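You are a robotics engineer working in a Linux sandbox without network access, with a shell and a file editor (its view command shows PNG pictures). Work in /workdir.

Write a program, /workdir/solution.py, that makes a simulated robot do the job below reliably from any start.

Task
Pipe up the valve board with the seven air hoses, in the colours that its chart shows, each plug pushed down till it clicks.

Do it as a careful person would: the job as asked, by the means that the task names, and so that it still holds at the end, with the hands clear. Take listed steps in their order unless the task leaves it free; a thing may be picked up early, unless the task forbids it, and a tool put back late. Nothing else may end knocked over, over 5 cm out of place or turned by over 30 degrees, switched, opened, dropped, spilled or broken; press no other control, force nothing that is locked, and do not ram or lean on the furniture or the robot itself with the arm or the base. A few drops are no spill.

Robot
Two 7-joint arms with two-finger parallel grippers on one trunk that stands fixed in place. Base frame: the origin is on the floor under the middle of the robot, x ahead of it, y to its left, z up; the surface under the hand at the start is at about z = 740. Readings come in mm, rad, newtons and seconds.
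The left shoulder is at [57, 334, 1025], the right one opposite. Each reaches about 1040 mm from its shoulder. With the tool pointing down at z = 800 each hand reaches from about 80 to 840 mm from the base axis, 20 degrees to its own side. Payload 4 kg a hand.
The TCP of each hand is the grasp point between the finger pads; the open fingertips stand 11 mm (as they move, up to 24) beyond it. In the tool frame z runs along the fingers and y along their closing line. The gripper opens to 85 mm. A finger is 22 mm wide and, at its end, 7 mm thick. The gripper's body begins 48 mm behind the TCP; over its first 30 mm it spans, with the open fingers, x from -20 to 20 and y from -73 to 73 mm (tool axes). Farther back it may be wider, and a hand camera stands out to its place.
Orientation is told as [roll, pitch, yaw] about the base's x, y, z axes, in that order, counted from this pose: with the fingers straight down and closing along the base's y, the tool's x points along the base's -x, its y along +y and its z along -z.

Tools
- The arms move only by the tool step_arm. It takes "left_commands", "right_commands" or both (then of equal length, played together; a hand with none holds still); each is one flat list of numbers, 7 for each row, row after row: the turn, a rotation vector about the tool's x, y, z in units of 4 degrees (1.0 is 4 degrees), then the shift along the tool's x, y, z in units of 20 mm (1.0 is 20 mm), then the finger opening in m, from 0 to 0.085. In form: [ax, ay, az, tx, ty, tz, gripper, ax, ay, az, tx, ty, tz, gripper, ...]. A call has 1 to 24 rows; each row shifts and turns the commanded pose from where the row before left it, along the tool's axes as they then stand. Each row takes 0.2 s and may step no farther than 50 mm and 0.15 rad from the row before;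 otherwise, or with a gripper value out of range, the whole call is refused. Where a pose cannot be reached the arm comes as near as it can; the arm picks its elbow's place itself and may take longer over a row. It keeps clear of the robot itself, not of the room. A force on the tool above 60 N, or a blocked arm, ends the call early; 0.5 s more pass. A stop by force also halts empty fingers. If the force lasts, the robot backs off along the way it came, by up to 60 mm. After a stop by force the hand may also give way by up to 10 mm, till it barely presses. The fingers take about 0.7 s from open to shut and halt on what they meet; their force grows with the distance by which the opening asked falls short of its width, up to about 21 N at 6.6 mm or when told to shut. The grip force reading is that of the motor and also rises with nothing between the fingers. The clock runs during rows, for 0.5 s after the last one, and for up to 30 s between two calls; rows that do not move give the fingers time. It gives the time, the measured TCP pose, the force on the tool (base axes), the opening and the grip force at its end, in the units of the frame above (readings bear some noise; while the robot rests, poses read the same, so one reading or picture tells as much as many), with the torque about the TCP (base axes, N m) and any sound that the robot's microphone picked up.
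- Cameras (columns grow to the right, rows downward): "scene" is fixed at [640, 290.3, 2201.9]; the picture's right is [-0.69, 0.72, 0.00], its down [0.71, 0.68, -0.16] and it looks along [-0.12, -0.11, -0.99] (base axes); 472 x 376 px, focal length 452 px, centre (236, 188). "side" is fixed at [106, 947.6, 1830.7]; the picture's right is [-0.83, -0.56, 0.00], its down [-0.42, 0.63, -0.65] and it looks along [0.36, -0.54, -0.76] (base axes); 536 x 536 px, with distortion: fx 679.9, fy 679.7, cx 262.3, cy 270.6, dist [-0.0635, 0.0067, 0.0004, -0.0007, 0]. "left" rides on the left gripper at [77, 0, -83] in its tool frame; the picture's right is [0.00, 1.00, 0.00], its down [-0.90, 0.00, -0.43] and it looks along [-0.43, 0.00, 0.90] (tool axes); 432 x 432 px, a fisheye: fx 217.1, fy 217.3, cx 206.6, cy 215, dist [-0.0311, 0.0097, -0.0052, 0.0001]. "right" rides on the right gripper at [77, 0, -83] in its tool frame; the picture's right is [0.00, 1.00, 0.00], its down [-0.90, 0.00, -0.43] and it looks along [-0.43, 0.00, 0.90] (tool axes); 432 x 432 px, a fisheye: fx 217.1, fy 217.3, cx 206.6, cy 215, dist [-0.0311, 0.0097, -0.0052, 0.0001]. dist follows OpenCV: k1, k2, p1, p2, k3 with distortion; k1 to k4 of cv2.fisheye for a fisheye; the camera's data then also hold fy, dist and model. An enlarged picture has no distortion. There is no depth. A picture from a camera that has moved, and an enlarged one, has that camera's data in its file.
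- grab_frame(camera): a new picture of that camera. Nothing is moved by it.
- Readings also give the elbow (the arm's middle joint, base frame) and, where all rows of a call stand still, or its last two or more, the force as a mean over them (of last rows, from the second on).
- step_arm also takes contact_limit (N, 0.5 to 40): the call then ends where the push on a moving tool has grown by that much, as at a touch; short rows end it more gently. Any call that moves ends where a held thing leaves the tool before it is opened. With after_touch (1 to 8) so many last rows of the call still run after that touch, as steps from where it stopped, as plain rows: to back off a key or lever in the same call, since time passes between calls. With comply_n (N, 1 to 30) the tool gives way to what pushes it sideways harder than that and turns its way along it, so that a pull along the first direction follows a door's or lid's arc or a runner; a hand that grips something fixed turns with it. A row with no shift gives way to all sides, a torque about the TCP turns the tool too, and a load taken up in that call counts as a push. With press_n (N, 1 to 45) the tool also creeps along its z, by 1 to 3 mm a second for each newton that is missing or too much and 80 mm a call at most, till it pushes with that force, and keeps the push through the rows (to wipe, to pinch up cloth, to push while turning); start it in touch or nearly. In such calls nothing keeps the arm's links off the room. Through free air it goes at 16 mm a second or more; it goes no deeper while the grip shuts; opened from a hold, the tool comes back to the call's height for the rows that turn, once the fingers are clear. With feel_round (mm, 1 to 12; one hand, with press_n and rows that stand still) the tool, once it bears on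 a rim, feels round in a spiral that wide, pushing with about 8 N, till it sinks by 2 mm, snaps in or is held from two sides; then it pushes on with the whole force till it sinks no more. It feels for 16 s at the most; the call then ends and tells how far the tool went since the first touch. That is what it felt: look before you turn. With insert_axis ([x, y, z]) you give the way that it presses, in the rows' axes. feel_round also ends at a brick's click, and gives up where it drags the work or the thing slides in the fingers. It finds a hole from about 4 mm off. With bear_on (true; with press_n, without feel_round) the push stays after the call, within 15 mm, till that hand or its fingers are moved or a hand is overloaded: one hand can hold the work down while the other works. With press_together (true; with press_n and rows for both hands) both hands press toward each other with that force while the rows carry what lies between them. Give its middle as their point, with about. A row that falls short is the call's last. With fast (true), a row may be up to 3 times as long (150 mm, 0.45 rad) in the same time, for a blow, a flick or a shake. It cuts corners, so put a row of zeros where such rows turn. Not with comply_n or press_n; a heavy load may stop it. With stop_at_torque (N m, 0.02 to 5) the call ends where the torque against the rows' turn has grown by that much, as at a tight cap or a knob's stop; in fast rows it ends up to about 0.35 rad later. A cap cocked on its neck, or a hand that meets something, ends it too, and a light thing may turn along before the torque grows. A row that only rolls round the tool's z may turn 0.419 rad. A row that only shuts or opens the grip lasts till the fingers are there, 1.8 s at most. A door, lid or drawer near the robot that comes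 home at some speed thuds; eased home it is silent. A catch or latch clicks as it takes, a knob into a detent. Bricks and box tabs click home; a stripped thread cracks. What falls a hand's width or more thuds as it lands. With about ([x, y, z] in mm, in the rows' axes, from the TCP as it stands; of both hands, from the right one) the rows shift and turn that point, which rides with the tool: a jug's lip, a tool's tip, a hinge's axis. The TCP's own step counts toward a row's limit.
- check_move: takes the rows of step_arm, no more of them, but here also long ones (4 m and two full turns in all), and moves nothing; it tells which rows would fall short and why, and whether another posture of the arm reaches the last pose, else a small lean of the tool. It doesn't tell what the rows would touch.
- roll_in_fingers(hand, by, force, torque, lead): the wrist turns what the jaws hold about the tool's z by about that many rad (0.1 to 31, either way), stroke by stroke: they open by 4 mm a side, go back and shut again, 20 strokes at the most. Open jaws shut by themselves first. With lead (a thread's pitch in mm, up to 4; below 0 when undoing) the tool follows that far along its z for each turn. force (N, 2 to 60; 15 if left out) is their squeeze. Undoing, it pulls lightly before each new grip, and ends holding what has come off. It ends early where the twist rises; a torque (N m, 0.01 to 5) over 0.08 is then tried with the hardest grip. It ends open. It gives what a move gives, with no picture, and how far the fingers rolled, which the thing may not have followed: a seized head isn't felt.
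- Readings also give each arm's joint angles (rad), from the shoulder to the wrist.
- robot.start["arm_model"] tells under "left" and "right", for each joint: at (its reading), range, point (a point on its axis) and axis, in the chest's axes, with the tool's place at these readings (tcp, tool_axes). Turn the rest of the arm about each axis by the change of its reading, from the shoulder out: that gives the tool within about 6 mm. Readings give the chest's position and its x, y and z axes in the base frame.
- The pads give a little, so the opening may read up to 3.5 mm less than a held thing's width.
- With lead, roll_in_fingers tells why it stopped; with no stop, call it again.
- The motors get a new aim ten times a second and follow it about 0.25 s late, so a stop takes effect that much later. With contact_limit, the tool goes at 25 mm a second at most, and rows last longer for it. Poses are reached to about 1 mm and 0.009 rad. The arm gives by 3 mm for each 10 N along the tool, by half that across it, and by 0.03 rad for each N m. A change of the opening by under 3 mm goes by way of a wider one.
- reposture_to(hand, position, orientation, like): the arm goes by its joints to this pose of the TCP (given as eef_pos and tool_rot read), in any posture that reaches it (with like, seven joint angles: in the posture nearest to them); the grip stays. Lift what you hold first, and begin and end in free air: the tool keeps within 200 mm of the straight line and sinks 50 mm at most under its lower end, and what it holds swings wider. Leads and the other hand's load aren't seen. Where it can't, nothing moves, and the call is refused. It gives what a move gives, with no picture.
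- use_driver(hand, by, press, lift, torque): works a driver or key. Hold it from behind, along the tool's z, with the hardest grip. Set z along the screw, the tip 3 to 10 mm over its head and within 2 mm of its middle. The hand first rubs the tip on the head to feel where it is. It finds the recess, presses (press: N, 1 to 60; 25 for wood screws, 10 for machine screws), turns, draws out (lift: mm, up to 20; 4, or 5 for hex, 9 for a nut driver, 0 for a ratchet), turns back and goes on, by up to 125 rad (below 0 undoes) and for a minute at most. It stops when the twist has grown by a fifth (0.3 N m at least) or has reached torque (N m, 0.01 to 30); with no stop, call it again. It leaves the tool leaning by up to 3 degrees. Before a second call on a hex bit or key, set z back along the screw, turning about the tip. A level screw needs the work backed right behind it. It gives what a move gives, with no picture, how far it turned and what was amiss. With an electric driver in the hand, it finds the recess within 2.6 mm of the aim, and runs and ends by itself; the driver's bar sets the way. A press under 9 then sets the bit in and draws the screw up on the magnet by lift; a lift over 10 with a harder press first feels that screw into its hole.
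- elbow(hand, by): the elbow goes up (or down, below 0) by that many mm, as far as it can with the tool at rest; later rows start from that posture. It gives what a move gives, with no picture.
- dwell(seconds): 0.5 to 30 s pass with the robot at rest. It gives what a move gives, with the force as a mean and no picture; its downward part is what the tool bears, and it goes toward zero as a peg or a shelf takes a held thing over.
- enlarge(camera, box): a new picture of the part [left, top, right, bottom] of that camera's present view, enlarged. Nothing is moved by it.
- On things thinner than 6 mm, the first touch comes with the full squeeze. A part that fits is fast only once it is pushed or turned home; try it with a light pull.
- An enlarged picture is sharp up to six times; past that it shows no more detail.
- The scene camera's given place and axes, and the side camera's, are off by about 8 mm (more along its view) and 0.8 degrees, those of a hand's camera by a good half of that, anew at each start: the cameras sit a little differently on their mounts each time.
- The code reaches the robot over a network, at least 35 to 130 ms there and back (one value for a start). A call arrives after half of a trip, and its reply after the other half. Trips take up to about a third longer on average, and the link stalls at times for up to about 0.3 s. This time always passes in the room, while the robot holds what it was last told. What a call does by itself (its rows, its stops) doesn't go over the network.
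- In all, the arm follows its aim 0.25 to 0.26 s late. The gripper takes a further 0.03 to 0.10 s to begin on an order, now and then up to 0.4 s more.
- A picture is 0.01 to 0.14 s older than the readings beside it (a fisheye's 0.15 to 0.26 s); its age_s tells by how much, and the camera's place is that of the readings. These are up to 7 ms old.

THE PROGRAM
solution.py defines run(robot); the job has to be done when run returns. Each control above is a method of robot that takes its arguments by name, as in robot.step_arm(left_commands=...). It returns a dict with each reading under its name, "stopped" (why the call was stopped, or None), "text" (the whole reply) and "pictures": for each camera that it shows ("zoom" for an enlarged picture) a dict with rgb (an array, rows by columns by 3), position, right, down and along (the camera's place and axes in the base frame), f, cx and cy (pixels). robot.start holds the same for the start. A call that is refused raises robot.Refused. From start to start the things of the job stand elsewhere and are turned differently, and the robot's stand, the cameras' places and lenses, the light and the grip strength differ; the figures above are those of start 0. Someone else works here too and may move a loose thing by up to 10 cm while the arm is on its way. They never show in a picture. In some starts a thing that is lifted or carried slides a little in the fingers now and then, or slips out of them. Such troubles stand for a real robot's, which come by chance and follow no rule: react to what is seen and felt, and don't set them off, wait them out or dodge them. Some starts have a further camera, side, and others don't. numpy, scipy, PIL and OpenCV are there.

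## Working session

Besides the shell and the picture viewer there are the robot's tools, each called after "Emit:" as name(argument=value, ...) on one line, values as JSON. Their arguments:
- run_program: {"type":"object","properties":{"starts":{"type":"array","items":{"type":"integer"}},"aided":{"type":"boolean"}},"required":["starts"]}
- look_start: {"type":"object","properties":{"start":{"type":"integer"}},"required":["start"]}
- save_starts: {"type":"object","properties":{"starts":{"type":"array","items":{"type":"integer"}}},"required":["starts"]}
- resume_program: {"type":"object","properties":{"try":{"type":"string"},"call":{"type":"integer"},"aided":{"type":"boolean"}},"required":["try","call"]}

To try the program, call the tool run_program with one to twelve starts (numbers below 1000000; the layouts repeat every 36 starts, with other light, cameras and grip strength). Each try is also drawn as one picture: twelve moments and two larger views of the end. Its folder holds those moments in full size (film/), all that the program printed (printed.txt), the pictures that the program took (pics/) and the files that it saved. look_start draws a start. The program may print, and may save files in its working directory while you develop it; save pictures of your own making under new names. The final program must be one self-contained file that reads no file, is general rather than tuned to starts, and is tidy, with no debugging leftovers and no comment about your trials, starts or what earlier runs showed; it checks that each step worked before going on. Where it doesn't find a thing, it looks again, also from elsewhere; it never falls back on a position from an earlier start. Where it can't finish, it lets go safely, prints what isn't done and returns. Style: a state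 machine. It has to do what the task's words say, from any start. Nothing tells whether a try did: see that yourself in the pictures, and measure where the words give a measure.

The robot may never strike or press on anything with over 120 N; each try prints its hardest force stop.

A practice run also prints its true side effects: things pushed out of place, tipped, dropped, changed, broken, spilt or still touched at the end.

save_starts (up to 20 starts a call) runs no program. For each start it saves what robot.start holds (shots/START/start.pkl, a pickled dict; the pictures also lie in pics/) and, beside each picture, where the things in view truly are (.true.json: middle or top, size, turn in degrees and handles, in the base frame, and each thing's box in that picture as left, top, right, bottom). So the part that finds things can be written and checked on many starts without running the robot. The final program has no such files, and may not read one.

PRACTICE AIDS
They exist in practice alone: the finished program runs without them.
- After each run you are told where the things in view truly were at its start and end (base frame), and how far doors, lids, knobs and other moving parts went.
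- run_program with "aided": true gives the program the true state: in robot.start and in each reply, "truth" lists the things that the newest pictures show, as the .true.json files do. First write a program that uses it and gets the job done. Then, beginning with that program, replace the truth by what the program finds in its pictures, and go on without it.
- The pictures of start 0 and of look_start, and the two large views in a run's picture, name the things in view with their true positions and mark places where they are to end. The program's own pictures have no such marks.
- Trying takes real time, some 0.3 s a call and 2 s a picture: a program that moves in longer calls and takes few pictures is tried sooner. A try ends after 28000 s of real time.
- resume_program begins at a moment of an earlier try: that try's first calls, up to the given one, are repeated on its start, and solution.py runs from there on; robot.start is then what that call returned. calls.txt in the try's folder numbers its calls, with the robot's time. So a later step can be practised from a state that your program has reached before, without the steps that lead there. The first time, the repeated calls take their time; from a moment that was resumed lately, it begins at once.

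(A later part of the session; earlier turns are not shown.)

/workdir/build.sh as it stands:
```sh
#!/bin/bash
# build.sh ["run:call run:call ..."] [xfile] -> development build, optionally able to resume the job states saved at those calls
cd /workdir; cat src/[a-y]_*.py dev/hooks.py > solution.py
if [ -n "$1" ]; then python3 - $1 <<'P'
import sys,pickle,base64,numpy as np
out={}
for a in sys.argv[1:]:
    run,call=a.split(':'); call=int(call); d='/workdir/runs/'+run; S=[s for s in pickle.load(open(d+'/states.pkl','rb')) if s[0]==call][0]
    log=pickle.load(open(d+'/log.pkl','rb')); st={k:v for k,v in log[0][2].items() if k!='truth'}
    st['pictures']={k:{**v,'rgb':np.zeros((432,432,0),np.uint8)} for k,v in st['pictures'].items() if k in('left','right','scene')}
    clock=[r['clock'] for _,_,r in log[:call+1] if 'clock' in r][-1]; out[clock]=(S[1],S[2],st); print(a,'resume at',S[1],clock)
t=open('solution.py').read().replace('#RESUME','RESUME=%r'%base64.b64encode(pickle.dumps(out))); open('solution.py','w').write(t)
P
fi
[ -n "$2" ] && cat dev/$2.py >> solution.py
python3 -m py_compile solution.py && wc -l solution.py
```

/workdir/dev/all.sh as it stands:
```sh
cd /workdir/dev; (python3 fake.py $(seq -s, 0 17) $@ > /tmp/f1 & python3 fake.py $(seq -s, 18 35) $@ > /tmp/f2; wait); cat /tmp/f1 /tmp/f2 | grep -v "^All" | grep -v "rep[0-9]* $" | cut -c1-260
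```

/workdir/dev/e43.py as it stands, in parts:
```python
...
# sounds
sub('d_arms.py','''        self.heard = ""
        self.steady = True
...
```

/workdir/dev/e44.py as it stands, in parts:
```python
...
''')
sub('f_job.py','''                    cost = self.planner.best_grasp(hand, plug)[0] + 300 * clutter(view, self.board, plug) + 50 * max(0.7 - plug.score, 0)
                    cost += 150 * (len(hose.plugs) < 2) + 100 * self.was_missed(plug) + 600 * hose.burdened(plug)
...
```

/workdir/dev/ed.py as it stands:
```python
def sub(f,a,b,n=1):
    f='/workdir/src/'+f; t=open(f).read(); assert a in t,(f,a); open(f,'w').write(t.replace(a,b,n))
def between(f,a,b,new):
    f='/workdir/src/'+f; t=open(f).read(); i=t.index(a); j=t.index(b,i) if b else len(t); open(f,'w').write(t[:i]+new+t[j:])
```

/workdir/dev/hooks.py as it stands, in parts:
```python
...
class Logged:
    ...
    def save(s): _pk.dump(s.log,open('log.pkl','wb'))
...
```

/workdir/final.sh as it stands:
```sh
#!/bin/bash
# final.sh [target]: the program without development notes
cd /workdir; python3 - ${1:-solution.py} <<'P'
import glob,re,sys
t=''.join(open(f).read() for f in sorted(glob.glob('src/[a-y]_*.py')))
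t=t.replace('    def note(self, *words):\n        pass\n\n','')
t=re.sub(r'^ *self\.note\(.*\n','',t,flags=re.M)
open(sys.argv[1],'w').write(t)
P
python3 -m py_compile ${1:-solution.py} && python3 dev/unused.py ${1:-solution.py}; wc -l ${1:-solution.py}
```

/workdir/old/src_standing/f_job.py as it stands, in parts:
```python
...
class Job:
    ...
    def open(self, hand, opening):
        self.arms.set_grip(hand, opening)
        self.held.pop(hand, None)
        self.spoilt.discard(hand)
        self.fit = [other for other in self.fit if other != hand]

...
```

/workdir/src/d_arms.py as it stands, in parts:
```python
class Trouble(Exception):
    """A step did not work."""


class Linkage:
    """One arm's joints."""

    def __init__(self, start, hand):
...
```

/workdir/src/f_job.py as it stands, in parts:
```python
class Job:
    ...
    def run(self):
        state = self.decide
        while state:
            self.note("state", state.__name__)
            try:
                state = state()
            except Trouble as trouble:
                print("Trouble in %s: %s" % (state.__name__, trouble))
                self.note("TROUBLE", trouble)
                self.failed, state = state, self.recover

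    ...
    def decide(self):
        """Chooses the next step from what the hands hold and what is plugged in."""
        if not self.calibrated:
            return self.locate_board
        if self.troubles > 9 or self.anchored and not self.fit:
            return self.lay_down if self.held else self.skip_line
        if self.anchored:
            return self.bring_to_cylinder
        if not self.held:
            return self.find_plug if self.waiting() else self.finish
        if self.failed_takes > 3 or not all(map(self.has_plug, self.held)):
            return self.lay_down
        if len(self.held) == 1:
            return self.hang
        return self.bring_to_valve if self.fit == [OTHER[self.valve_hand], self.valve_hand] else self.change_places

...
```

```bash
cd /workdir && for f in runs/03[38]_*/notes.txt; do grep -q TROUBLE $f || continue; echo "== $f"; grep -E "TROUBLE|STOP|heard: (thud|pop)|refused| state " $f | grep -B2 -A4 "TROUBLE" | sed -E 's/ +/ /g; s/^ //' | cut -d' ' -f1,4- | cut -c1-90 | sed 's/state //' | head -24 | tr '\n' ';'; echo; done
```

```text
== runs/033_start41/notes.txt
227 push_home;228 release;232 TROUBLE a hand was stopped on its way: stopped in row 3 (right hand): the force on the;232 recover;233 decide;233 bring_to_cylinder;237 enter;
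== runs/033_start49/notes.txt
693 find_plug;696 spread;702 TROUBLE the hose was missed;702 recover;703 decide;703 find_plug;710 pick;721 TROUBLE a finger has come down on something;721 recover;722 decide;722 find_plug;730 spread;--;737 find_plug;742 pick;753 TROUBLE a finger has come down on something;753 recover;754 decide;754 find_plug;759 pick;
== runs/033_start50/notes.txt
282 change_places;283 STOP stopped in row 21 (right hand): the held thing left the tool; the commanded pose ;283 TROUBLE a hand was stopped on its way: stopped in row 21 (right hand): the held thing ;283 recover;285 decide;285 hang;288 take;
== runs/033_start51/notes.txt
442 bring_to_valve;443 STOP stopped in row 12 (right hand): the held thing left the tool; the commanded pose ;443 TROUBLE a hand was stopped on its way: stopped in row 12 (right hand): the held thing ;443 recover;445 decide;445 hang;448 take;
== runs/033_start53/notes.txt
465 push_home;466 release;470 TROUBLE a hand was stopped on its way: stopped in row 2 (right hand): the force on the;470 recover;471 decide;471 find_plug;475 pick;
== runs/033_start56/notes.txt
380 STOP stopped in row 1 (right hand): it sank and bears again, or is held from two sides;380 push_home;385 TROUBLE the plug does not click into SLIDE BACK;385 recover;386 decide;386 bring_to_cylinder;390 enter;394 STOP stopped in row 1 (right hand): it sank and bears again, or is held from two sides;394 push_home;399 TROUBLE the plug does not click into SLIDE BACK;399 recover;400 decide;400 bring_to_cylinder;404 enter;408 STOP stopped in row 1 (right hand): it sank and bears again, or is held from two sides;424 STOP stopped in row 1 (right hand): it sank and bears again, or is held from two sides;424 TROUBLE the plug does not find SLIDE BACK;424 recover;425 decide;425 bring_to_cylinder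;429 enter;
== runs/033_start62/notes.txt
663 find_plug;666 pick;676 TROUBLE a finger has come down on something;676 recover;677 decide;677 find_plug;682 spread;--;689 find_plug;694 pick;702 TROUBLE a finger has come down on something;702 recover;703 decide;703 find_plug;708 spread;--;715 find_plug;720 pick;731 TROUBLE a finger has come down on something;731 recover;732 decide;732 find_plug;737 pick;748 TROUBLE a finger has come down on something;
== runs/038_start40/notes.txt
756 push_home;757 release;761 TROUBLE a hand was stopped on its way: stopped in row 2 (left hand): the force on the ;761 recover;762 decide;762 finish;
== runs/038_start42/notes.txt
38 >> heard: thud;38 STOP stopped in row 10 (left hand): the held thing left the tool; the commanded pose is;38 TROUBLE a hand was stopped on its way: stopped in row 10 (left hand): the held thing le;38 recover;40 decide;40 find_plug;45 pick;--;195 decide;195 change_places;197 TROUBLE the right hand has no plug in its fingers;197 recover;199 decide;199 hang;200 take;--;787 push_home;788 release;792 TROUBLE a hand was stopped on its way: stopped in row 3 (right hand): the force on the;792 recover;793 decide;793 bring_to_cylinder;797 enter;
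== runs/038_start46/notes.txt
344 change_places;345 STOP stopped in row 18 (right hand): the held thing left the tool; the commanded pose ;345 TROUBLE a hand was stopped on its way: stopped in row 18 (right hand): the held thing ;345 recover;347 decide;347 hang;350 take;
== runs/038_start79/notes.txt
256 push_home;257 release;261 TROUBLE a hand was stopped on its way: stopped in row 2 (left hand): the force on the ;261 recover;262 decide;262 find_plug;266 pick;
== runs/038_start85/notes.txt
117 push_home;118 release;122 TROUBLE a hand was stopped on its way: stopped in row 2 (left hand): the force on the ;122 recover;123 decide;123 bring_to_cylinder;127 enter;--;227 push_home;228 release;232 TROUBLE a hand was stopped on its way: stopped in row 2 (right hand): the force on the;232 recover;233 decide;233 bring_to_cylinder;237 enter;--;555 STOP stopped in row 1 (right hand): it sank and bears again, or is held from two sides;555 push_home;560 TROUBLE the plug does not click into 3A;560 recover;561 decide;561 bring_to_valve;565 enter;
== runs/038_start98/notes.txt
74 change_places;75 STOP stopped in row 24 (right hand): the held thing left the tool; the commanded pose i;75 TROUBLE a hand was stopped on its way: stopped in row 24 (right hand): the held thing l;75 recover;77 decide;77 hang;80 take;
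```

```bash
cd /workdir && cat > dev/e45.py <<'P'
from ed import *
sub('d_arms.py','''    """A step did not work."""

''','''    """A step did not work."""


SETBACKS = (Trouble, ValueError, cv2.error)  # a picture that cannot be worked out counts as a step that did not work

''')
sub('f_job.py','''            except Trouble as trouble:
                print("Trouble in''','''            except SETBACKS as trouble:
                print("Trouble in''')
sub('f_job.py','''            except Trouble as trouble:
                print("The %s hand''','''            except SETBACKS as trouble:
                print("The %s hand''')
sub('f_job.py','''        if self.troubles > 9 or self.anchored and not self.fit:
''','''        if self.line and self.troubles > 9 or self.anchored and not self.fit:
''')
P
./py dev/e45.py && ./build.sh && bash dev/all.sh | wc -l && ./final.sh && cp solution.py old/final_041.py && grep -nE "note\(|truth|open\(|pickle|TODO|debug|start ?[0-9]|trial" solution.py | head; sed -n '735,750p;1168,1215p' solution.py; head -5 runs/040_start65/calls.txt | cut -c1-200; grep -c snap runs/040_start65/calls.txt
```

```text
1818 solution.py
9
unused ['_', '__init__']
long lines []
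1717 solution.py
    return sorted(range(-36, 37, 3), key=lambda shift: under[50 + shift] + 0.7 * abs(shift))


class Trouble(Exception):
    """A step did not work."""


SETBACKS = (Trouble, ValueError, cv2.error)  # a picture that cannot be worked out counts as a step that did not work


class Linkage:
    """One arm's joints."""

    def __init__(self, start, hand):
        model, chest, axes = start["arm_model"][hand], np.array(start["chest position"]), np.array(start["chest axes"])
        self.zero = np.array(model["at"])


class Job:
    """The state machine: each state is a method that returns the next one.

    A plug can only be pushed home in the slanted grasp, and that is only to be had in the air. So one hand lifts a hose
    by a plug, the other takes the plug that hangs down, they change places, and the first takes its plug anew.
    """

    def __init__(self, robot):
        self.robot = robot
        self.arms = Arms(robot)
        self.board = self.planner = None
        self.calibrated = False
        self.seated, self.skipped = set(), set()
        self.line = None  # the line of the chart that is in work
        self.held = {}  # for each hand that holds a plug: where the plug is in its tool frame
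        self.fit = []  # the hands whose grasp is fit for pushing in, the upper one first
        self.hand = self.hose = self.plug = self.view = None  # what the next state works with
        self.yaws = {}  # for each hand: its yaw while it carries a plug upright
        self.missed = []  # places where a lying plug was not got
        self.shunned = {}  # for a port: the yaws at which a plug did not go in
        self.failed = None  # the state that did not work last
        self.troubles = self.failed_takes = 0

    def run(self):
        state = self.decide
        while state:
            try:
                state = state()
            except SETBACKS as trouble:
                print("Trouble in %s: %s" % (state.__name__, trouble))
                self.failed, state = state, self.recover

    # What is done and what is held

    @property
    def valve_hand(self):
        return self.line[3]

    @property
    def anchored(self):
        """Whether the hose in work is plugged into its valve."""
        return self.line is not None and self.line[0] in self.seated

    @property
    def port(self):
        """The name of the port that is to be plugged next."""
1 0.1 s grab_frame
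2 0.2 s grab_frame
3 3.9 s reposture_to
4 7.2 s reposture_to
5 13.7 s reposture_to
0
```

Emit:
run_program(starts=[100,101,102,103,104,105,106,107,108,109,110,111])

```text
start 100: the program ran to its end; ended at 1213 s after 755 calls; force stops 0; side effects: none; picture: runs/041_start100/film.png
truly, at the start (base frame, mm): red air hose middle [443.0, 372.0, 743.0]; red hose plug middle [389.0, 272.0, 746.0], turned 14.0 degrees; red hose plug middle [427.0, 260.0, 746.0], turned -18.0 degrees; blue air hose middle [536.0, 394.0, 746.0]; blue hose plug middle [476.0, 293.0, 747.0], turned 165.0 degrees; blue hose plug middle [528.0, 283.0, 746.0], turned 169.0 degrees; blue air hose middle [476.0, -326.0, 743.0]; blue hose plug middle [463.0, -213.0, 746.0], turned 176.0 degrees; blue hose plug middle [503.0, -215.0, 746.0], turned -3.0 degrees; blue air hose middle [641.0, 387.0, 743.0]; blue hose plug middle [659.0, 275.0, 746.0], turned -161.0 degrees; blue hose plug middle [697.0, 288.0, 746.0], turned 20.0 degrees; white air hose middle [386.0, -335.0, 743.0]; white hose plug middle [366.0, -223.0, 746.0], turned -180.0 degrees; white hose plug middle [406.0, -223.0, 746.0], turned 180.0 degrees; white air hose middle [542.0, 357.0, 743.0]
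truly, at the end (base frame, mm): red air hose middle [593.0, 121.0, 827.0]; red hose plug middle [529.0, 165.0, 808.0], turned 93.0 degrees; red hose plug middle [654.0, 165.0, 800.0], turned 165.0 degrees; blue air hose middle [578.0, -9.0, 841.0]; blue hose plug middle [654.0, 10.0, 800.0], turned 58.0 degrees; blue hose plug middle [555.0, 90.0, 810.0], turned 74.0 degrees; blue air hose middle [626.0, -45.0, 873.0]; blue hose plug middle [654.0, -90.0, 800.0], turned 99.0 degrees; blue hose plug middle [555.0, -110.0, 810.0], turned 103.0 degrees; blue air hose middle [652.0, 13.0, 858.0]; blue hose plug middle [653.0, 110.0, 800.0], turned 84.0 degrees; blue hose plug middle [555.0, -10.0, 810.0], turned 87.0 degrees; white air hose middle [588.0, -79.0, 860.0]; white hose plug middle [510.0, -110.0, 810.0], turned 82.0 degrees; white hose plug middle [654.0, -130.0, 800.0], turned 13.0 degrees; white air hose middle [582.0, -4.0, 834.0]
All fourteen plugs have clicked into their ports.

start 101: the program ran to its end; ended at 1300 s after 873 calls; force stops 0; side effects: none; picture: runs/041_start101/film.png
truly, at the start (base frame, mm): red air hose middle [426.0, 400.0, 743.0]; red hose plug middle [438.0, 287.0, 746.0], turned -165.0 degrees; red hose plug middle [476.0, 298.0, 746.0], turned 17.0 degrees; blue air hose middle [533.0, 394.0, 743.0]; blue hose plug middle [520.0, 282.0, 746.0], turned -177.0 degrees; blue hose plug middle [560.0, 284.0, 746.0], turned 4.0 degrees; blue air hose middle [603.0, -355.0, 743.0]; blue hose plug middle [587.0, -242.0, 746.0], turned 177.0 degrees; blue hose plug middle [627.0, -243.0, 746.0], turned -2.0 degrees; blue air hose middle [764.0, 357.0, 743.0]; blue hose plug middle [710.0, 257.0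, 746.0], turned 161.0 degrees; blue hose plug middle [748.0, 245.0, 746.0], turned -18.0 degrees; white air hose middle [447.0, -338.0, 743.0]; white hose plug middle [446.0, -224.0, 746.0], turned 170.0 degrees; white hose plug middle [486.0, -231.0, 746.0], turned 170.0 degrees; white air hose middle [635.0, 420.0, 743.0]
truly, at the end (base frame, mm): red air hose middle [649.0, 116.0, 861.0]; red hose plug middle [580.0, 165.0, 808.0], turned 84.0 degrees; red hose plug middle [704.0, 165.0, 800.0], turned 175.0 degrees; blue air hose middle [628.0, 25.0, 820.0]; blue hose plug middle [605.0, 90.0, 810.0], turned 95.0 degrees; blue hose plug middle [703.0, 10.0, 800.0], turned -177.0 degrees; blue air hose middle [684.0, -153.0, 851.0]; blue hose plug middle [704.0, -90.0, 800.0], turned 65.0 degrees; blue hose plug middle [605.0, -110.0, 810.0], turned 107.0 degrees; blue air hose middle [703.0, 16.0, 866.0]; blue hose plug middle [704.0, 110.0, 800.0], turned 96.0 degrees; blue hose plug middle [605.0, -10.0, 810.0], turned 88.0 degrees; white air hose middle [641.0, 69.0, 859.0]; white hose plug middle [703.0, -30.0, 800.0], turned 52.0 degrees; white hose plug middle [520.0, 90.0, 810.0], turned 116.0 degrees; white air hose middle [645.0, 3.0, 841.0]
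Trouble in change_places: a hand was stopped on its way: stopped in row 14 (left hand): the held thing left the tool; the commanded pose is now the measured one
Trouble in pick: a hand was stopped on its way: stopped in row 10 (left hand): the held thing left the tool; the commanded pose is now the measured one
All fourteen plugs have clicked into their ports.

start 102: the program ran to its end; ended at 1273 s after 783 calls; force stops 0; side effects: none; picture: runs/041_start102/film.png
truly, at the start (base frame, mm): red air hose middle [476.0, 409.0, 743.0]; red hose plug middle [433.0, 304.0, 746.0], turned 167.0 degrees; red hose plug middle [472.0, 296.0, 746.0], turned -12.0 degrees; blue air hose middle [580.0, 424.0, 743.0]; blue hose plug middle [527.0, 321.0, 746.0], turned 159.0 degrees; blue hose plug middle [566.0, 313.0, 746.0], turned 167.0 degrees; blue air hose middle [568.0, -306.0, 744.0]; blue hose plug middle [569.0, -192.0, 746.0], turned 175.0 degrees; blue hose plug middle [607.0, -199.0, 746.0], turned 167.0 degrees; blue air hose middle [751.0, 425.0, 743.0]; blue hose plug middle [773.0, 314.0, 746.0], turned -159.0 degrees; blue hose plug middle [811.0, 328.0, 746.0], turned 22.0 degrees; white air hose middle [506.0, -283.0, 745.0]; white hose plug middle [453.0, -182.0, 746.0], turned -162.0 degrees; white hose plug middle [490.0, -171.0, 746.0], turned -164.0 degrees; white air hose middle [657.0, 464.0, 743.0]
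truly, at the end (base frame, mm): red air hose middle [635.0, 170.0, 844.0]; red hose plug middle [579.0, 214.0, 808.0], turned 111.0 degrees; red hose plug middle [703.0, 215.0, 800.0], turned 176.0 degrees; blue air hose middle [698.0, 142.0, 844.0]; blue hose plug middle [704.0, 60.0, 800.0], turned 93.0 degrees; blue hose plug middle [605.0, 140.0, 810.0], turned 68.0 degrees; blue air hose middle [668.0, -13.0, 895.0]; blue hose plug middle [604.0, -60.0, 810.0], turned -119.0 degrees; blue air hose middle [699.0, 71.0, 877.0]; blue hose plug middle [703.0, 160.0, 800.0], turned 108.0 degrees; blue hose plug middle [605.0, 40.0, 810.0], turned 84.0 degrees; white air hose middle [640.0, 123.0, 848.0]; white hose plug middle [704.0, 20.0, 800.0], turned 60.0 degrees; white hose plug middle [520.0, 140.0, 810.0], turned 134.0 degrees; white air hose middle [638.0, 54.0, 822.0]; white hose plug middle [540.0, 40.0, 810.0], turned 80.0 degrees
Trouble in change_places: the right hand has no plug in its fingers
All fourteen plugs have clicked into their ports.

start 103: the program ran to its end; ended at 1169 s after 765 calls; force stops 0; side effects: none; picture: runs/041_start103/film.png
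truly, at the start (base frame, mm): red air hose middle [361.0, 351.0, 743.0]; red hose plug middle [327.0, 243.0, 746.0], turned 172.0 degrees; red hose plug middle [367.0, 238.0, 746.0], turned -7.0 degrees; blue air hose middle [452.0, 342.0, 743.0]; blue hose plug middle [440.0, 229.0, 746.0], turned -177.0 degrees; blue hose plug middle [480.0, 232.0, 746.0], turned 4.0 degrees; blue air hose middle [504.0, -403.0, 744.0]; blue hose plug middle [494.0, -290.0, 747.0], turned -139.0 degrees; blue hose plug middle [532.0, -293.0, 746.0], turned -1.0 degrees; blue air hose middle [685.0, 320.0, 743.0]; blue hose plug middle [625.0, 225.0, 746.0], turned 158.0 degrees; blue hose plug middle [661.0, 208.0, 746.0], turned -21.0 degrees; white air hose middle [467.0, -377.0, 744.0]; white hose plug middle [403.0, -283.0, 746.0], turned -157.0 degrees; white hose plug middle [439.0, -266.0, 746.0], turned -156.0 degrees; white air hose middle [536.0, 313.0, 743.0]
truly, at the end (base frame, mm): red air hose middle [538.0, 64.0, 854.0]; red hose plug middle [480.0, 115.0, 807.0], turned 73.0 degrees; red hose plug middle [603.0, 115.0, 800.0], turned 165.0 degrees; blue air hose middle [603.0, -39.0, 852.0]; blue hose plug middle [604.0, 60.0, 800.0], turned 78.0 degrees; blue hose plug middle [505.0, -60.0, 810.0], turned 86.0 degrees; blue air hose middle [587.0, -185.0, 866.0]; blue hose plug middle [604.0, -140.0, 800.0], turned 93.0 degrees; blue hose plug middle [505.0, -160.0, 810.0], turned 104.0 degrees; blue air hose middle [601.0, 37.0, 848.0]; blue hose plug middle [604.0, -40.0, 800.0], turned 83.0 degrees; blue hose plug middle [505.0, 40.0, 810.0], turned 61.0 degrees; white air hose middle [539.0, 26.0, 851.0]; white hose plug middle [604.0, -80.0, 800.0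], turned 85.0 degrees; white hose plug middle [419.0, 40.0, 810.0], turned 141.0 degrees; white air hose middle [536.0, -45.0, 819.0]
All fourteen plugs have clicked into their ports.

start 104: the program ran to its end; ended at 1155 s after 750 calls; force stops 0; side effects: none; picture: runs/041_start104/film.png
truly, at the start (base frame, mm): red air hose middle [297.0, 350.0, 741.0]; red hose plug middle [325.0, 239.0, 746.0], turned -155.0 degrees; red hose plug middle [361.0, 256.0, 746.0], turned -155.0 degrees; blue air hose middle [494.0, 357.0, 744.0]; blue hose plug middle [434.0, 263.0, 746.0], turned -22.0 degrees; blue hose plug middle [470.0, 245.0, 746.0], turned -18.0 degrees; blue air hose middle [493.0, -384.0, 743.0]; blue hose plug middle [486.0, -270.0, 746.0], turned 173.0 degrees; blue hose plug middle [526.0, -275.0, 746.0], turned -6.0 degrees; blue air hose middle [615.0, 392.0, 743.0]; blue hose plug middle [615.0, 278.0, 746.0], turned -171.0 degrees; blue hose plug middle [654.0, 285.0, 746.0], turned 10.0 degrees; white air hose middle [363.0, -361.0, 743.0]; white hose plug middle [391.0, -251.0, 746.0], turned 155.0 degrees; white hose plug middle [428.0, -267.0, 746.0], turned 155.0 degrees; white air hose middle [534.0, 394.0, 744.0]
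truly, at the end (base frame, mm): red air hose middle [534.0, 147.0, 809.0]; red hose plug middle [479.0, 165.0, 808.0], turned 114.0 degrees; red hose plug middle [604.0, 165.0, 800.0], turned 164.0 degrees; blue air hose middle [536.0, -10.0, 846.0]; blue hose plug middle [604.0, 10.0, 800.0], turned 84.0 degrees; blue hose plug middle [505.0, 90.0, 810.0], turned 48.0 degrees; blue air hose middle [543.0, -48.0, 854.0]; blue hose plug middle [505.0, -109.0, 810.0], turned 105.0 degrees; blue hose plug middle [604.0, -90.0, 800.0], turned 13.0 degrees; blue air hose middle [604.0, 13.0, 860.0]; blue hose plug middle [604.0, 110.0, 800.0], turned 85.0 degrees; blue hose plug middle [505.0, -10.0, 810.0], turned 88.0 degrees; white air hose middle [530.0, 59.0, 827.0]; white hose plug middle [420.0, 90.0, 810.0], turned 117.0 degrees; white hose plug middle [604.0, -30.0, 800.0], turned 15.0 degrees; white air hose middle [543.0, -19.0, 853.0]
All fourteen plugs have clicked into their ports.

start 105: the program ran to its end; ended at 1193 s after 788 calls; force stops 0; side effects: none; picture: runs/041_start105/film.png
truly, at the start (base frame, mm): red air hose middle [368.0, 370.0, 743.0]; red hose plug middle [353.0, 258.0, 746.0], turned -178.0 degrees; red hose plug middle [393.0, 260.0, 746.0], turned 3.0 degrees; blue air hose middle [444.0, 326.0, 743.0]; blue hose plug middle [440.0, 213.0, 746.0], turned -172.0 degrees; blue hose plug middle [480.0, 219.0, 746.0], turned 9.0 degrees; blue air hose middle [496.0, -392.0, 744.0]; blue hose plug middle [473.0, -283.0, 746.0], turned 3.0 degrees; blue hose plug middle [509.0, -278.0, 746.0], turned -2.0 degrees; blue air hose middle [612.0, 329.0, 743.0]; blue hose plug middle [656.0, 224.0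, 746.0], turned -152.0 degrees; blue hose plug middle [689.0, 246.0, 746.0], turned 36.0 degrees; white air hose middle [326.0, -399.0, 743.0]; white hose plug middle [326.0, -285.0, 746.0], turned 169.0 degrees; white hose plug middle [366.0, -293.0, 746.0], turned 169.0 degrees; white air hose middle [526.0, 326.0, 743.0]
truly, at the end (base frame, mm): red air hose middle [547.0, 67.0, 835.0]; red hose plug middle [480.0, 115.0, 808.0], turned 76.0 degrees; red hose plug middle [604.0, 115.0, 800.0], turned 166.0 degrees; blue air hose middle [540.0, -58.0, 847.0]; blue hose plug middle [604.0, -40.0, 800.0], turned 74.0 degrees; blue hose plug middle [505.0, 40.0, 810.0], turned 71.0 degrees; blue air hose middle [553.0, -100.0, 861.0]; blue hose plug middle [504.0, -160.0, 810.0], turned 97.0 degrees; blue hose plug middle [604.0, -140.0, 800.0], turned 9.0 degrees; blue air hose middle [601.0, -37.0, 864.0]; blue hose plug middle [604.0, 60.0, 800.0], turned 77.0 degrees; blue hose plug middle [505.0, -60.0, 810.0], turned 76.0 degrees; white air hose middle [523.0, -139.0, 850.0]; white hose plug middle [460.0, -160.0, 810.0], turned 76.0 degrees; white hose plug middle [604.0, -180.0, 800.0], turned 14.0 degrees; white air hose middle [533.0, -31.0, 876.0]
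All fourteen plugs have clicked into their ports.

start 106: the program ran to its end; ended at 1228 s after 769 calls; force stops 0; side effects: none; picture: runs/041_start106/film.png
truly, at the start (base frame, mm): red air hose middle [381.0, 359.0, 743.0]; red hose plug middle [374.0, 246.0, 746.0], turned -174.0 degrees; red hose plug middle [413.0, 251.0, 746.0], turned 7.0 degrees; blue air hose middle [466.0, 367.0, 743.0]; blue hose plug middle [447.0, 255.0, 746.0], turned 180.0 degrees; blue hose plug middle [487.0, 255.0, 746.0], turned 1.0 degrees; blue air hose middle [551.0, -371.0, 743.0]; blue hose plug middle [474.0, -287.0, 746.0], turned -148.0 degrees; blue hose plug middle [508.0, -266.0, 746.0], turned 32.0 degrees; blue air hose middle [615.0, 365.0, 743.0]; blue hose plug middle [627.0, 252.0, 746.0], turned -164.0 degrees; blue hose plug middle [666.0, 264.0, 746.0], turned 17.0 degrees; white air hose middle [458.0, -354.0, 743.0]; white hose plug middle [384.0, -268.0, 746.0], turned -150.0 degrees; white hose plug middle [418.0, -248.0, 746.0], turned -150.0 degrees; white air hose middle [523.0, 410.0, 743.0]
truly, at the end (base frame, mm): red air hose middle [535.0, 119.0, 839.0]; red hose plug middle [479.0, 165.0, 808.0], turned 106.0 degrees; red hose plug middle [604.0, 165.0, 800.0], turned 167.0 degrees; blue air hose middle [530.0, 23.0, 822.0]; blue hose plug middle [505.0, 90.0, 810.0], turned 82.0 degrees; blue hose plug middle [604.0, 10.0, 800.0], turned 163.0 degrees; blue air hose middle [571.0, -41.0, 865.0]; blue hose plug middle [604.0, -90.0, 800.0], turned 94.0 degrees; blue hose plug middle [504.0, -110.0, 810.0], turned 105.0 degrees; blue air hose middle [602.0, 12.0, 854.0]; blue hose plug middle [604.0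, 110.0, 800.0], turned 78.0 degrees; blue hose plug middle [505.0, -11.0, 810.0], turned 89.0 degrees; white air hose middle [527.0, -82.0, 854.0]; white hose plug middle [459.0, -110.0, 810.0], turned 68.0 degrees; white hose plug middle [604.0, -129.0, 800.0], turned 15.0 degrees; white air hose middle [546.0, -24.0, 849.0]
All fourteen plugs have clicked into their ports.

start 107: the program ran to its end; ended at 1288 s after 849 calls; force stops 0; side effects: none; picture: runs/041_start107/film.png
truly, at the start (base frame, mm): red air hose middle [378.0, 361.0, 743.0]; red hose plug middle [363.0, 249.0, 746.0], turned -179.0 degrees; red hose plug middle [403.0, 250.0, 746.0], turned 3.0 degrees; blue air hose middle [501.0, 386.0, 743.0]; blue hose plug middle [472.0, 276.0, 746.0], turned 175.0 degrees; blue hose plug middle [512.0, 273.0, 746.0], turned -4.0 degrees; blue air hose middle [468.0, -335.0, 743.0]; blue hose plug middle [484.0, -222.0, 746.0], turned 161.0 degrees; blue hose plug middle [522.0, -234.0, 746.0], turned -18.0 degrees; blue air hose middle [665.0, 338.0, 743.0]; blue hose plug middle [711.0, 233.0, 746.0], turned -151.0 degrees; blue hose plug middle [743.0, 257.0, 746.0], turned 41.0 degrees; white air hose middle [390.0, -359.0, 743.0]; white hose plug middle [376.0, -247.0, 746.0], turned 177.0 degrees; white hose plug middle [415.0, -248.0, 746.0], turned 177.0 degrees; white air hose middle [579.0, 370.0, 745.0]
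truly, at the end (base frame, mm): red air hose middle [586.0, 120.0, 842.0]; red hose plug middle [529.0, 165.0, 808.0], turned 94.0 degrees; red hose plug middle [654.0, 165.0, 800.0], turned 167.0 degrees; blue air hose middle [648.0, 93.0, 840.0]; blue hose plug middle [654.0, 10.0, 800.0], turned 92.0 degrees; blue hose plug middle [555.0, 91.0, 810.0], turned 58.0 degrees; blue air hose middle [624.0, -41.0, 860.0]; blue hose plug middle [654.0, -90.0, 800.0], turned 101.0 degrees; blue hose plug middle [555.0, -110.0, 810.0], turned 103.0 degrees; blue air hose middle [652.0, 13.0, 860.0]; blue hose plug middle [654.0, 110.0, 800.0], turned 89.0 degrees; blue hose plug middle [555.0, -10.0, 810.0], turned 86.0 degrees; white air hose middle [585.0, -78.0, 849.0]; white hose plug middle [510.0, -110.0, 810.0], turned 89.0 degrees; white hose plug middle [654.0, -130.0, 800.0], turned 14.0 degrees; white air hose middle [578.0, -2.0, 835.0]
All fourteen plugs have clicked into their ports.

start 108: the program ran to its end; ended at 1372 s after 968 calls; force stops 0; side effects: none; picture: runs/041_start108/film.png
truly, at the start (base frame, mm): red air hose middle [451.0, 494.0, 743.0]; red hose plug middle [413.0, 387.0, 746.0], turned 170.0 degrees; red hose plug middle [453.0, 381.0, 746.0], turned -9.0 degrees; blue air hose middle [527.0, 491.0, 743.0]; blue hose plug middle [537.0, 378.0, 746.0], turned -165.0 degrees; blue hose plug middle [576.0, 388.0, 746.0], turned 15.0 degrees; blue air hose middle [585.0, -247.0, 743.0]; blue hose plug middle [593.0, -133.0, 746.0], turned 165.0 degrees; blue hose plug middle [632.0, -143.0, 746.0], turned -14.0 degrees; blue air hose middle [786.0, 473.0, 743.0]; blue hose plug middle [761.0, 363.0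, 746.0], turned 177.0 degrees; blue hose plug middle [801.0, 361.0, 746.0], turned -2.0 degrees; white air hose middle [510.0, -247.0, 743.0]; white hose plug middle [486.0, -136.0, 746.0], turned -178.0 degrees; white hose plug middle [526.0, -134.0, 746.0], turned -178.0 degrees; white air hose middle [628.0, 517.0, 743.0]
truly, at the end (base frame, mm): red air hose middle [636.0, 221.0, 843.0]; red hose plug middle [579.0, 265.0, 808.0], turned 119.0 degrees; red hose plug middle [704.0, 265.0, 800.0], turned -176.0 degrees; blue air hose middle [695.0, 196.0, 839.0]; blue hose plug middle [704.0, 110.0, 800.0], turned 89.0 degrees; blue hose plug middle [605.0, 190.0, 810.0], turned 78.0 degrees; blue air hose middle [654.0, 50.0, 864.0]; blue hose plug middle [604.0, -10.0, 810.0], turned 102.0 degrees; blue hose plug middle [704.0, 10.0, 800.0], turned -8.0 degrees; blue air hose middle [704.0, 115.0, 859.0]; blue hose plug middle [704.0, 210.0, 800.0], turned 92.0 degrees; blue hose plug middle [605.0, 90.0, 810.0], turned 90.0 degrees; white air hose middle [638.0, 175.0, 846.0]; white hose plug middle [704.0, 70.0, 800.0], turned 70.0 degrees; white hose plug middle [520.0, 190.0, 810.0], turned 130.0 degrees; white air hose middle [649.0, 76.0, 853.0]
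All fourteen plugs have clicked into their ports.

start 109: the program ran to its end; ended at 1260 s after 792 calls; force stops 0; side effects: none; picture: runs/041_start109/film.png
truly, at the start (base frame, mm): red air hose middle [514.0, 475.0, 743.0]; red hose plug middle [520.0, 362.0, 746.0], turned -168.0 degrees; red hose plug middle [559.0, 371.0, 746.0], turned 14.0 degrees; blue air hose middle [630.0, 452.0, 743.0]; blue hose plug middle [605.0, 341.0, 746.0], turned 177.0 degrees; blue hose plug middle [645.0, 340.0, 746.0], turned -2.0 degrees; blue air hose middle [575.0, -256.0, 743.0]; blue hose plug middle [567.0, -142.0, 746.0], turned 173.0 degrees; blue hose plug middle [607.0, -147.0, 746.0], turned -6.0 degrees; blue air hose middle [765.0, 468.0, 744.0]; blue hose plug middle [772.0, 360.0, 746.0], turned 15.0 degrees; blue hose plug middle [805.0, 358.0, 746.0], turned 12.0 degrees; white air hose middle [511.0, -273.0, 743.0]; white hose plug middle [493.0, -161.0, 746.0], turned 179.0 degrees; white hose plug middle [533.0, -161.0, 746.0], turned 178.0 degrees; white air hose middle [714.0, 506.0, 744.0]
truly, at the end (base frame, mm): red air hose middle [692.0, 223.0, 860.0]; red hose plug middle [630.0, 266.0, 808.0], turned 112.0 degrees; red hose plug middle [754.0, 265.0, 800.0], turned -164.0 degrees; blue air hose middle [740.0, 117.0, 840.0]; blue hose plug middle [654.0, 90.0, 810.0], turned 87.0 degrees; blue hose plug middle [753.0, 210.0, 800.0], turned -165.0 degrees; blue air hose middle [702.0, 52.0, 863.0]; blue hose plug middle [655.0, -10.0, 810.0], turned 105.0 degrees; blue hose plug middle [753.0, 10.0, 800.0], turned -18.0 degrees; blue air hose middle [744.0, 192.0, 834.0]; blue hose plug middle [754.0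, 111.0, 800.0], turned 111.0 degrees; blue hose plug middle [655.0, 190.0, 810.0], turned 76.0 degrees; white air hose middle [697.0, 24.0, 863.0]; white hose plug middle [610.0, -10.0, 810.0], turned 79.0 degrees; white hose plug middle [754.0, -29.0, 800.0], turned -16.0 degrees; white air hose middle [681.0, 104.0, 817.0]
All fourteen plugs have clicked into their ports.

start 110: the program ran to its end; ended at 1256 s after 787 calls; force stops 0; side effects: none; picture: runs/041_start110/film.png
truly, at the start (base frame, mm): red air hose middle [480.0, 416.0, 744.0]; red hose plug middle [425.0, 314.0, 746.0], turned 160.0 degrees; red hose plug middle [466.0, 305.0, 746.0], turned 161.0 degrees; blue air hose middle [532.0, 410.0, 744.0]; blue hose plug middle [514.0, 298.0, 746.0], turned -4.0 degrees; blue hose plug middle [551.0, 298.0, 746.0], turned -1.0 degrees; blue air hose middle [602.0, -318.0, 743.0]; blue hose plug middle [585.0, -205.0, 746.0], turned 178.0 degrees; blue hose plug middle [625.0, -206.0, 746.0], turned -1.0 degrees; blue air hose middle [777.0, 453.0, 743.0]; blue hose plug middle [713.0, 359.0, 746.0], turned 155.0 degrees; blue hose plug middle [750.0, 343.0, 746.0], turned -24.0 degrees; white air hose middle [476.0, -300.0, 743.0]; white hose plug middle [461.0, -187.0, 746.0], turned 177.0 degrees; white hose plug middle [501.0, -189.0, 746.0], turned 177.0 degrees; white air hose middle [618.0, 425.0, 743.0]
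truly, at the end (base frame, mm): red air hose middle [655.0, 266.0, 883.0]; red hose plug middle [580.0, 215.0, 808.0], turned -83.0 degrees; red hose plug middle [704.0, 215.0, 800.0], turned -64.0 degrees; blue air hose middle [699.0, 135.0, 831.0]; blue hose plug middle [704.0, 60.0, 800.0], turned 105.0 degrees; blue hose plug middle [605.0, 141.0, 810.0], turned 66.0 degrees; blue air hose middle [671.0, -4.0, 894.0]; blue hose plug middle [704.0, -39.0, 800.0], turned 83.0 degrees; blue hose plug middle [605.0, -59.0, 810.0], turned 107.0 degrees; blue air hose middle [705.0, 62.0, 853.0]; blue hose plug middle [704.0, 160.0, 800.0], turned 89.0 degrees; blue hose plug middle [606.0, 40.0, 810.0], turned 90.0 degrees; white air hose middle [636.0, 119.0, 847.0]; white hose plug middle [520.0, 140.0, 810.0], turned 120.0 degrees; white hose plug middle [703.0, 20.0, 800.0], turned -6.0 degrees; white air hose middle [622.0, 54.0, 840.0]
All fourteen plugs have clicked into their ports.

start 111: the program ran to its end; ended at 1201 s after 780 calls; force stops 0; side effects: none; picture: runs/041_start111/film.png
truly, at the start (base frame, mm): red air hose middle [393.0, 251.0, 743.0]; red hose plug middle [413.0, 140.0, 746.0], turned -161.0 degrees; red hose plug middle [450.0, 153.0, 746.0], turned 20.0 degrees; blue air hose middle [539.0, 287.0, 743.0]; blue hose plug middle [501.0, 180.0, 746.0], turned 170.0 degrees; blue hose plug middle [540.0, 173.0, 746.0], turned -9.0 degrees; blue air hose middle [569.0, -469.0, 743.0]; blue hose plug middle [527.0, -363.0, 746.0], turned -169.0 degrees; blue hose plug middle [566.0, -355.0, 746.0], turned 12.0 degrees; blue air hose middle [672.0, 273.0, 743.0]; blue hose plug middle [675.0, 159.0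, 746.0], turned -168.0 degrees; blue hose plug middle [714.0, 168.0, 746.0], turned -169.0 degrees; white air hose middle [470.0, -433.0, 743.0]; white hose plug middle [403.0, -340.0, 746.0], turned -155.0 degrees; white hose plug middle [439.0, -323.0, 746.0], turned -155.0 degrees; white air hose middle [611.0, 318.0, 743.0]
truly, at the end (base frame, mm): red air hose middle [595.0, 30.0, 815.0]; red hose plug middle [530.0, 65.0, 808.0], turned 90.0 degrees; red hose plug middle [654.0, 66.0, 800.0], turned 165.0 degrees; blue air hose middle [586.0, -103.0, 827.0]; blue hose plug middle [654.0, -90.0, 800.0], turned 87.0 degrees; blue hose plug middle [555.0, -10.0, 810.0], turned 63.0 degrees; blue air hose middle [593.0, -153.0, 846.0]; blue hose plug middle [555.0, -210.0, 810.0], turned 87.0 degrees; blue hose plug middle [654.0, -190.0, 800.0], turned 14.0 degrees; blue air hose middle [655.0, -88.0, 858.0]; blue hose plug middle [654.0, 10.0, 800.0], turned 82.0 degrees; blue hose plug middle [557.0, -110.0, 812.0], turned 79.0 degrees; white air hose middle [574.0, -50.0, 824.0]; white hose plug middle [469.0, -9.0, 810.0], turned 102.0 degrees; white hose plug middle [654.0, -130.0, 800.0], turned 13.0 degrees; white air hose middle [580.0, -112.0, 851.0]
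All fourteen plugs have clicked into their ports.
```

```bash
cd /workdir; ls runs/041_start111 runs/041_start111/film | tr '\n' ' '; ls runs/041_start111/pics | wc -l; ls runs/041_start111/pics | tail -3; grep -vE "grab_frame$|enlarge$|dwell$|step_arm$|reposture_to$" runs/041_start111/calls.txt | head -5; python3 - <<'P'
from PIL import Image
import glob
ims=[]
for s in (111,102):
    im=Image.open('runs/041_start%d/film.png'%s).convert('RGB'); ims.append(im.crop((0,600,1280,1000)))
    print(Image.open(sorted(glob.glob('runs/041_start%d/film/*'%s))[-1]).size)
o=Image.new('RGB',(1280,800)); o.paste(ims[0],(0,0)); o.paste(ims[1],(0,400)); o.save('v/m.png')
P
```

```text
runs/041_start111: calls.txt film film.png pics printed.txt solution.py  runs/041_start111/film: 00_0s.png 01_43s.png 02_83s.png 03_134s.png 04_189s.png 05_282s.png 06_403s.png 07_557s.png 08_730s.png 09_901s.png 10_1057s.png 11_1201s.png 406
815_zoom.png
830_zoom.json
830_zoom.png
(640, 400)
(640, 400)
```

View /workdir/v/m.png

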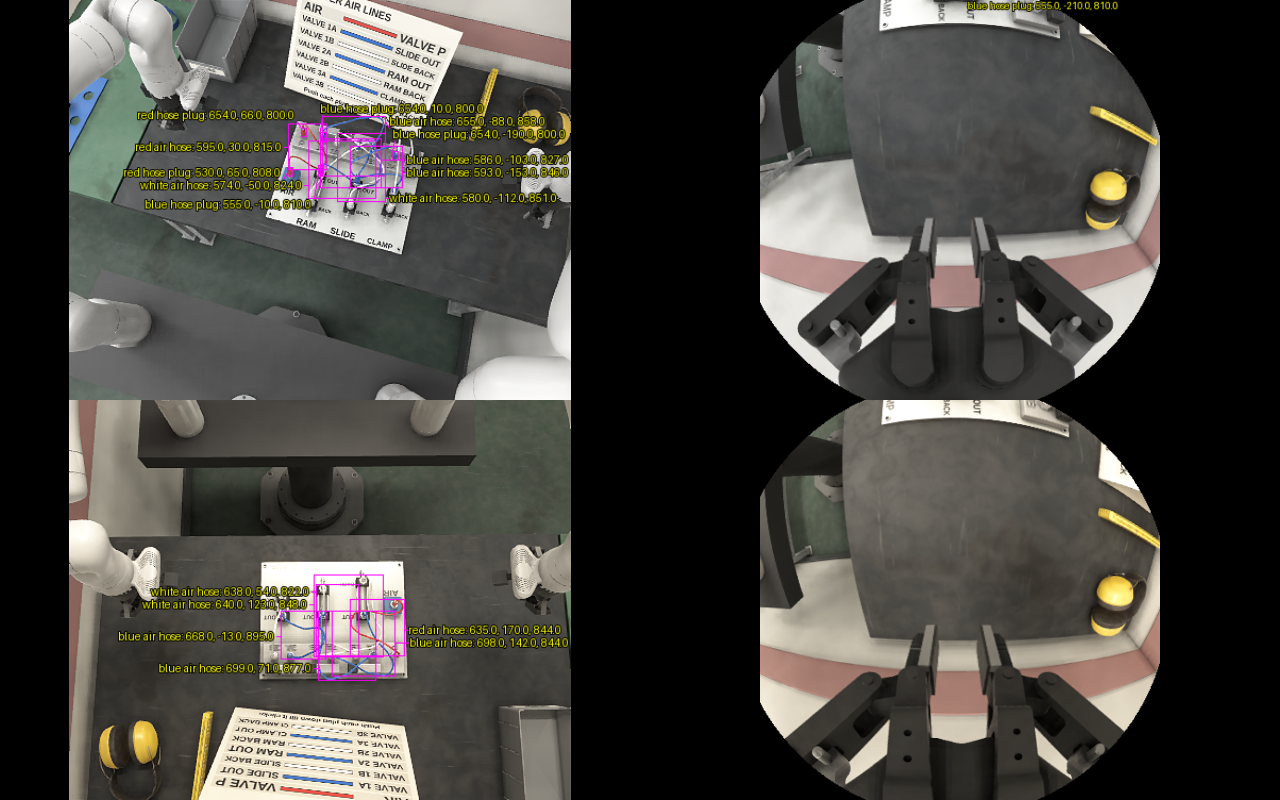

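```bash
cd /workdir && python3 - <<'P'
import glob,json,numpy as np
from PIL import Image,ImageDraw
def shots(run,pt):
    out=[]
    for f in sorted(glob.glob('runs/%s/pics/*.json'%run),key=lambda p:int(p.split('/')[-1].split('_')[0])):
        j=json.load(open(f)); 
        if 'position' not in j or j.get('model')=='fisheye': continue
        d=(np.array(pt)-j['position'])@np.column_stack([j[k] for k in('right','down','along')])
        if d[2]<=0: continue
        u,v=j['cx']+j['f']*d[0]/d[2],j['cy']+j['f']*d[1]/d[2]; W,H=Image.open(f[:-5]+'.png').size
        if 10<u<W-10 and 10<v<H-10: out.append((f[:-5]+'.png',round(u),round(v),round(np.linalg.norm(d)),round(j['f'])))
    return out
S=shots('041_start111',[555,-110,810]); print([(s[0].split('/')[-1][:-9],s[3]) for s in S])
P
awk '$2>640 && $2<720' runs/041_start111/calls.txt | grep -v "enlarge\|dwell" | tr '\n' ';' | sed 's/step_arm/S/g; s/reposture_to/R/g; s/ s / /g'; cat runs/041_start111/pics/830_zoom.json | cut -c1-400
```

```text
[('000_', 1066), ('000', 1021), ('062', 414), ('066', 414), ('068', 414), ('069', 414), ('071', 414), ('072', 414), ('075', 414), ('076', 414), ('078', 414), ('079', 414), ('081', 414), ('082', 414), ('085', 414), ('086', 414), ('093', 414), ('095', 414), ('097', 414), ('098', 414), ('120', 440), ('124', 450), ('127', 450), ('129', 450), ('130', 450), ('131', 450), ('135', 440), ('198', 409), ('202', 392), ('205', 392), ('207', 392), ('208', 392), ('210', 392), ('211', 392), ('212', 392), ('215', 409), ('312', 413), ('315', 413), ('317', 413), ('318', 413), ('320', 413), ('321', 413), ('323', 413), ('324', 413), ('326', 413), ('327', 413), ('329', 413), ('330', 413), ('332', 413), ('333', 413), ('340', 414), ('342', 414), ('343', 414), ('345', 414), ('346', 414), ('347', 414), ('367',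 439), ('370', 453), ('373', 453), ('375', 453), ('376', 453), ('377', 453), ('380', 441), ('407', 197), ('441', 414), ('444', 414), ('446', 414), ('447', 414), ('448', 414), ('468', 439), ('471', 452), ('474', 452), ('476', 452), ('477', 452), ('479', 452), ('480', 452), ('481', 452), ('484', 439), ('510', 140), ('543', 410), ('546', 393), ('549', 393), ('551', 393), ('552', 393), ('554', 393), ('555', 393), ('556', 393), ('559', 410), ('650', 413), ('653', 413), ('655', 413), ('656', 413), ('658', 413), ('659', 413), ('660', 413), ('679', 440), ('682', 451), ('685', 451), ('687', 451), ('688', 451), ('689', 451), ('692', 440), ('699', 361), ('749', 410), ('752', 393), ('755', 393), ('757', 393), ('758', 393), ('760', 393), ('761', 393), ('763', 393), ('764', 393), ('766', 393), ('767', 393), ('768', 393), ('771', 410)]
406 642.4 S;407 644.2 S;408 644.9 S;409 645.7 S;410 646.9 S;413 649.3 S;414 654.6 S;415 658.8 S;416 660.0 S;417 661.3 S;418 663.2 R;419 664.5 S;422 667.3 S;425 670.4 S;435 677.4 S;438 681.5 S;439 683.2 S;440 684.0 S;441 684.8 S;442 685.9 S;445 688.4 S;446 691.1 S;447 693.7 S;450 695.9 S;451 696.7 S;452 698.0 S;453 699.4 S;454 700.2 S;455 701.1 S;456 702.7 S;457 709.5 S;458 718.7 R;{"position": [393.0, -194.2, 883.1], "right": [0.1294, 0.9916, -0.003], "down": [0.5516, -0.0695, 0.8312], "along": [0.824, -0.1091, -0.556], "f": 852.8, "cx": 245.5, "cy": 24.0, "age_s": 0.187}
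```

```bash
cd /workdir && python3 - <<'P'
import glob,json,numpy as np,cv2
from PIL import Image
pt=np.array([555,-110,812.]); T=[]
for n in ('510','543','559','650','679','699','749','771'):
    f=glob.glob('runs/041_start111/pics/%s_*.json'%n)[0]; j=json.load(open(f)); im=Image.open(f[:-5]+'.png').convert('RGB')
    d=(pt-j['position'])@np.column_stack([j[k] for k in('right','down','along')]); u,v=j['cx']+j['f']*d[0]/d[2],j['cy']+j['f']*d[1]/d[2]; h=45*j['f']/d[2]
    a=np.array(im.crop((round(u-h),round(v-h),round(u+h),round(v+h))).resize((320,320),Image.LANCZOS)); cv2.putText(a,n,(4,16),0,0.55,(255,255,0),2); T.append(a)
Image.fromarray(np.vstack([np.hstack(T[:4]),np.hstack(T[4:])])).save('v/m.png')
P
```

```text
(no output)
```

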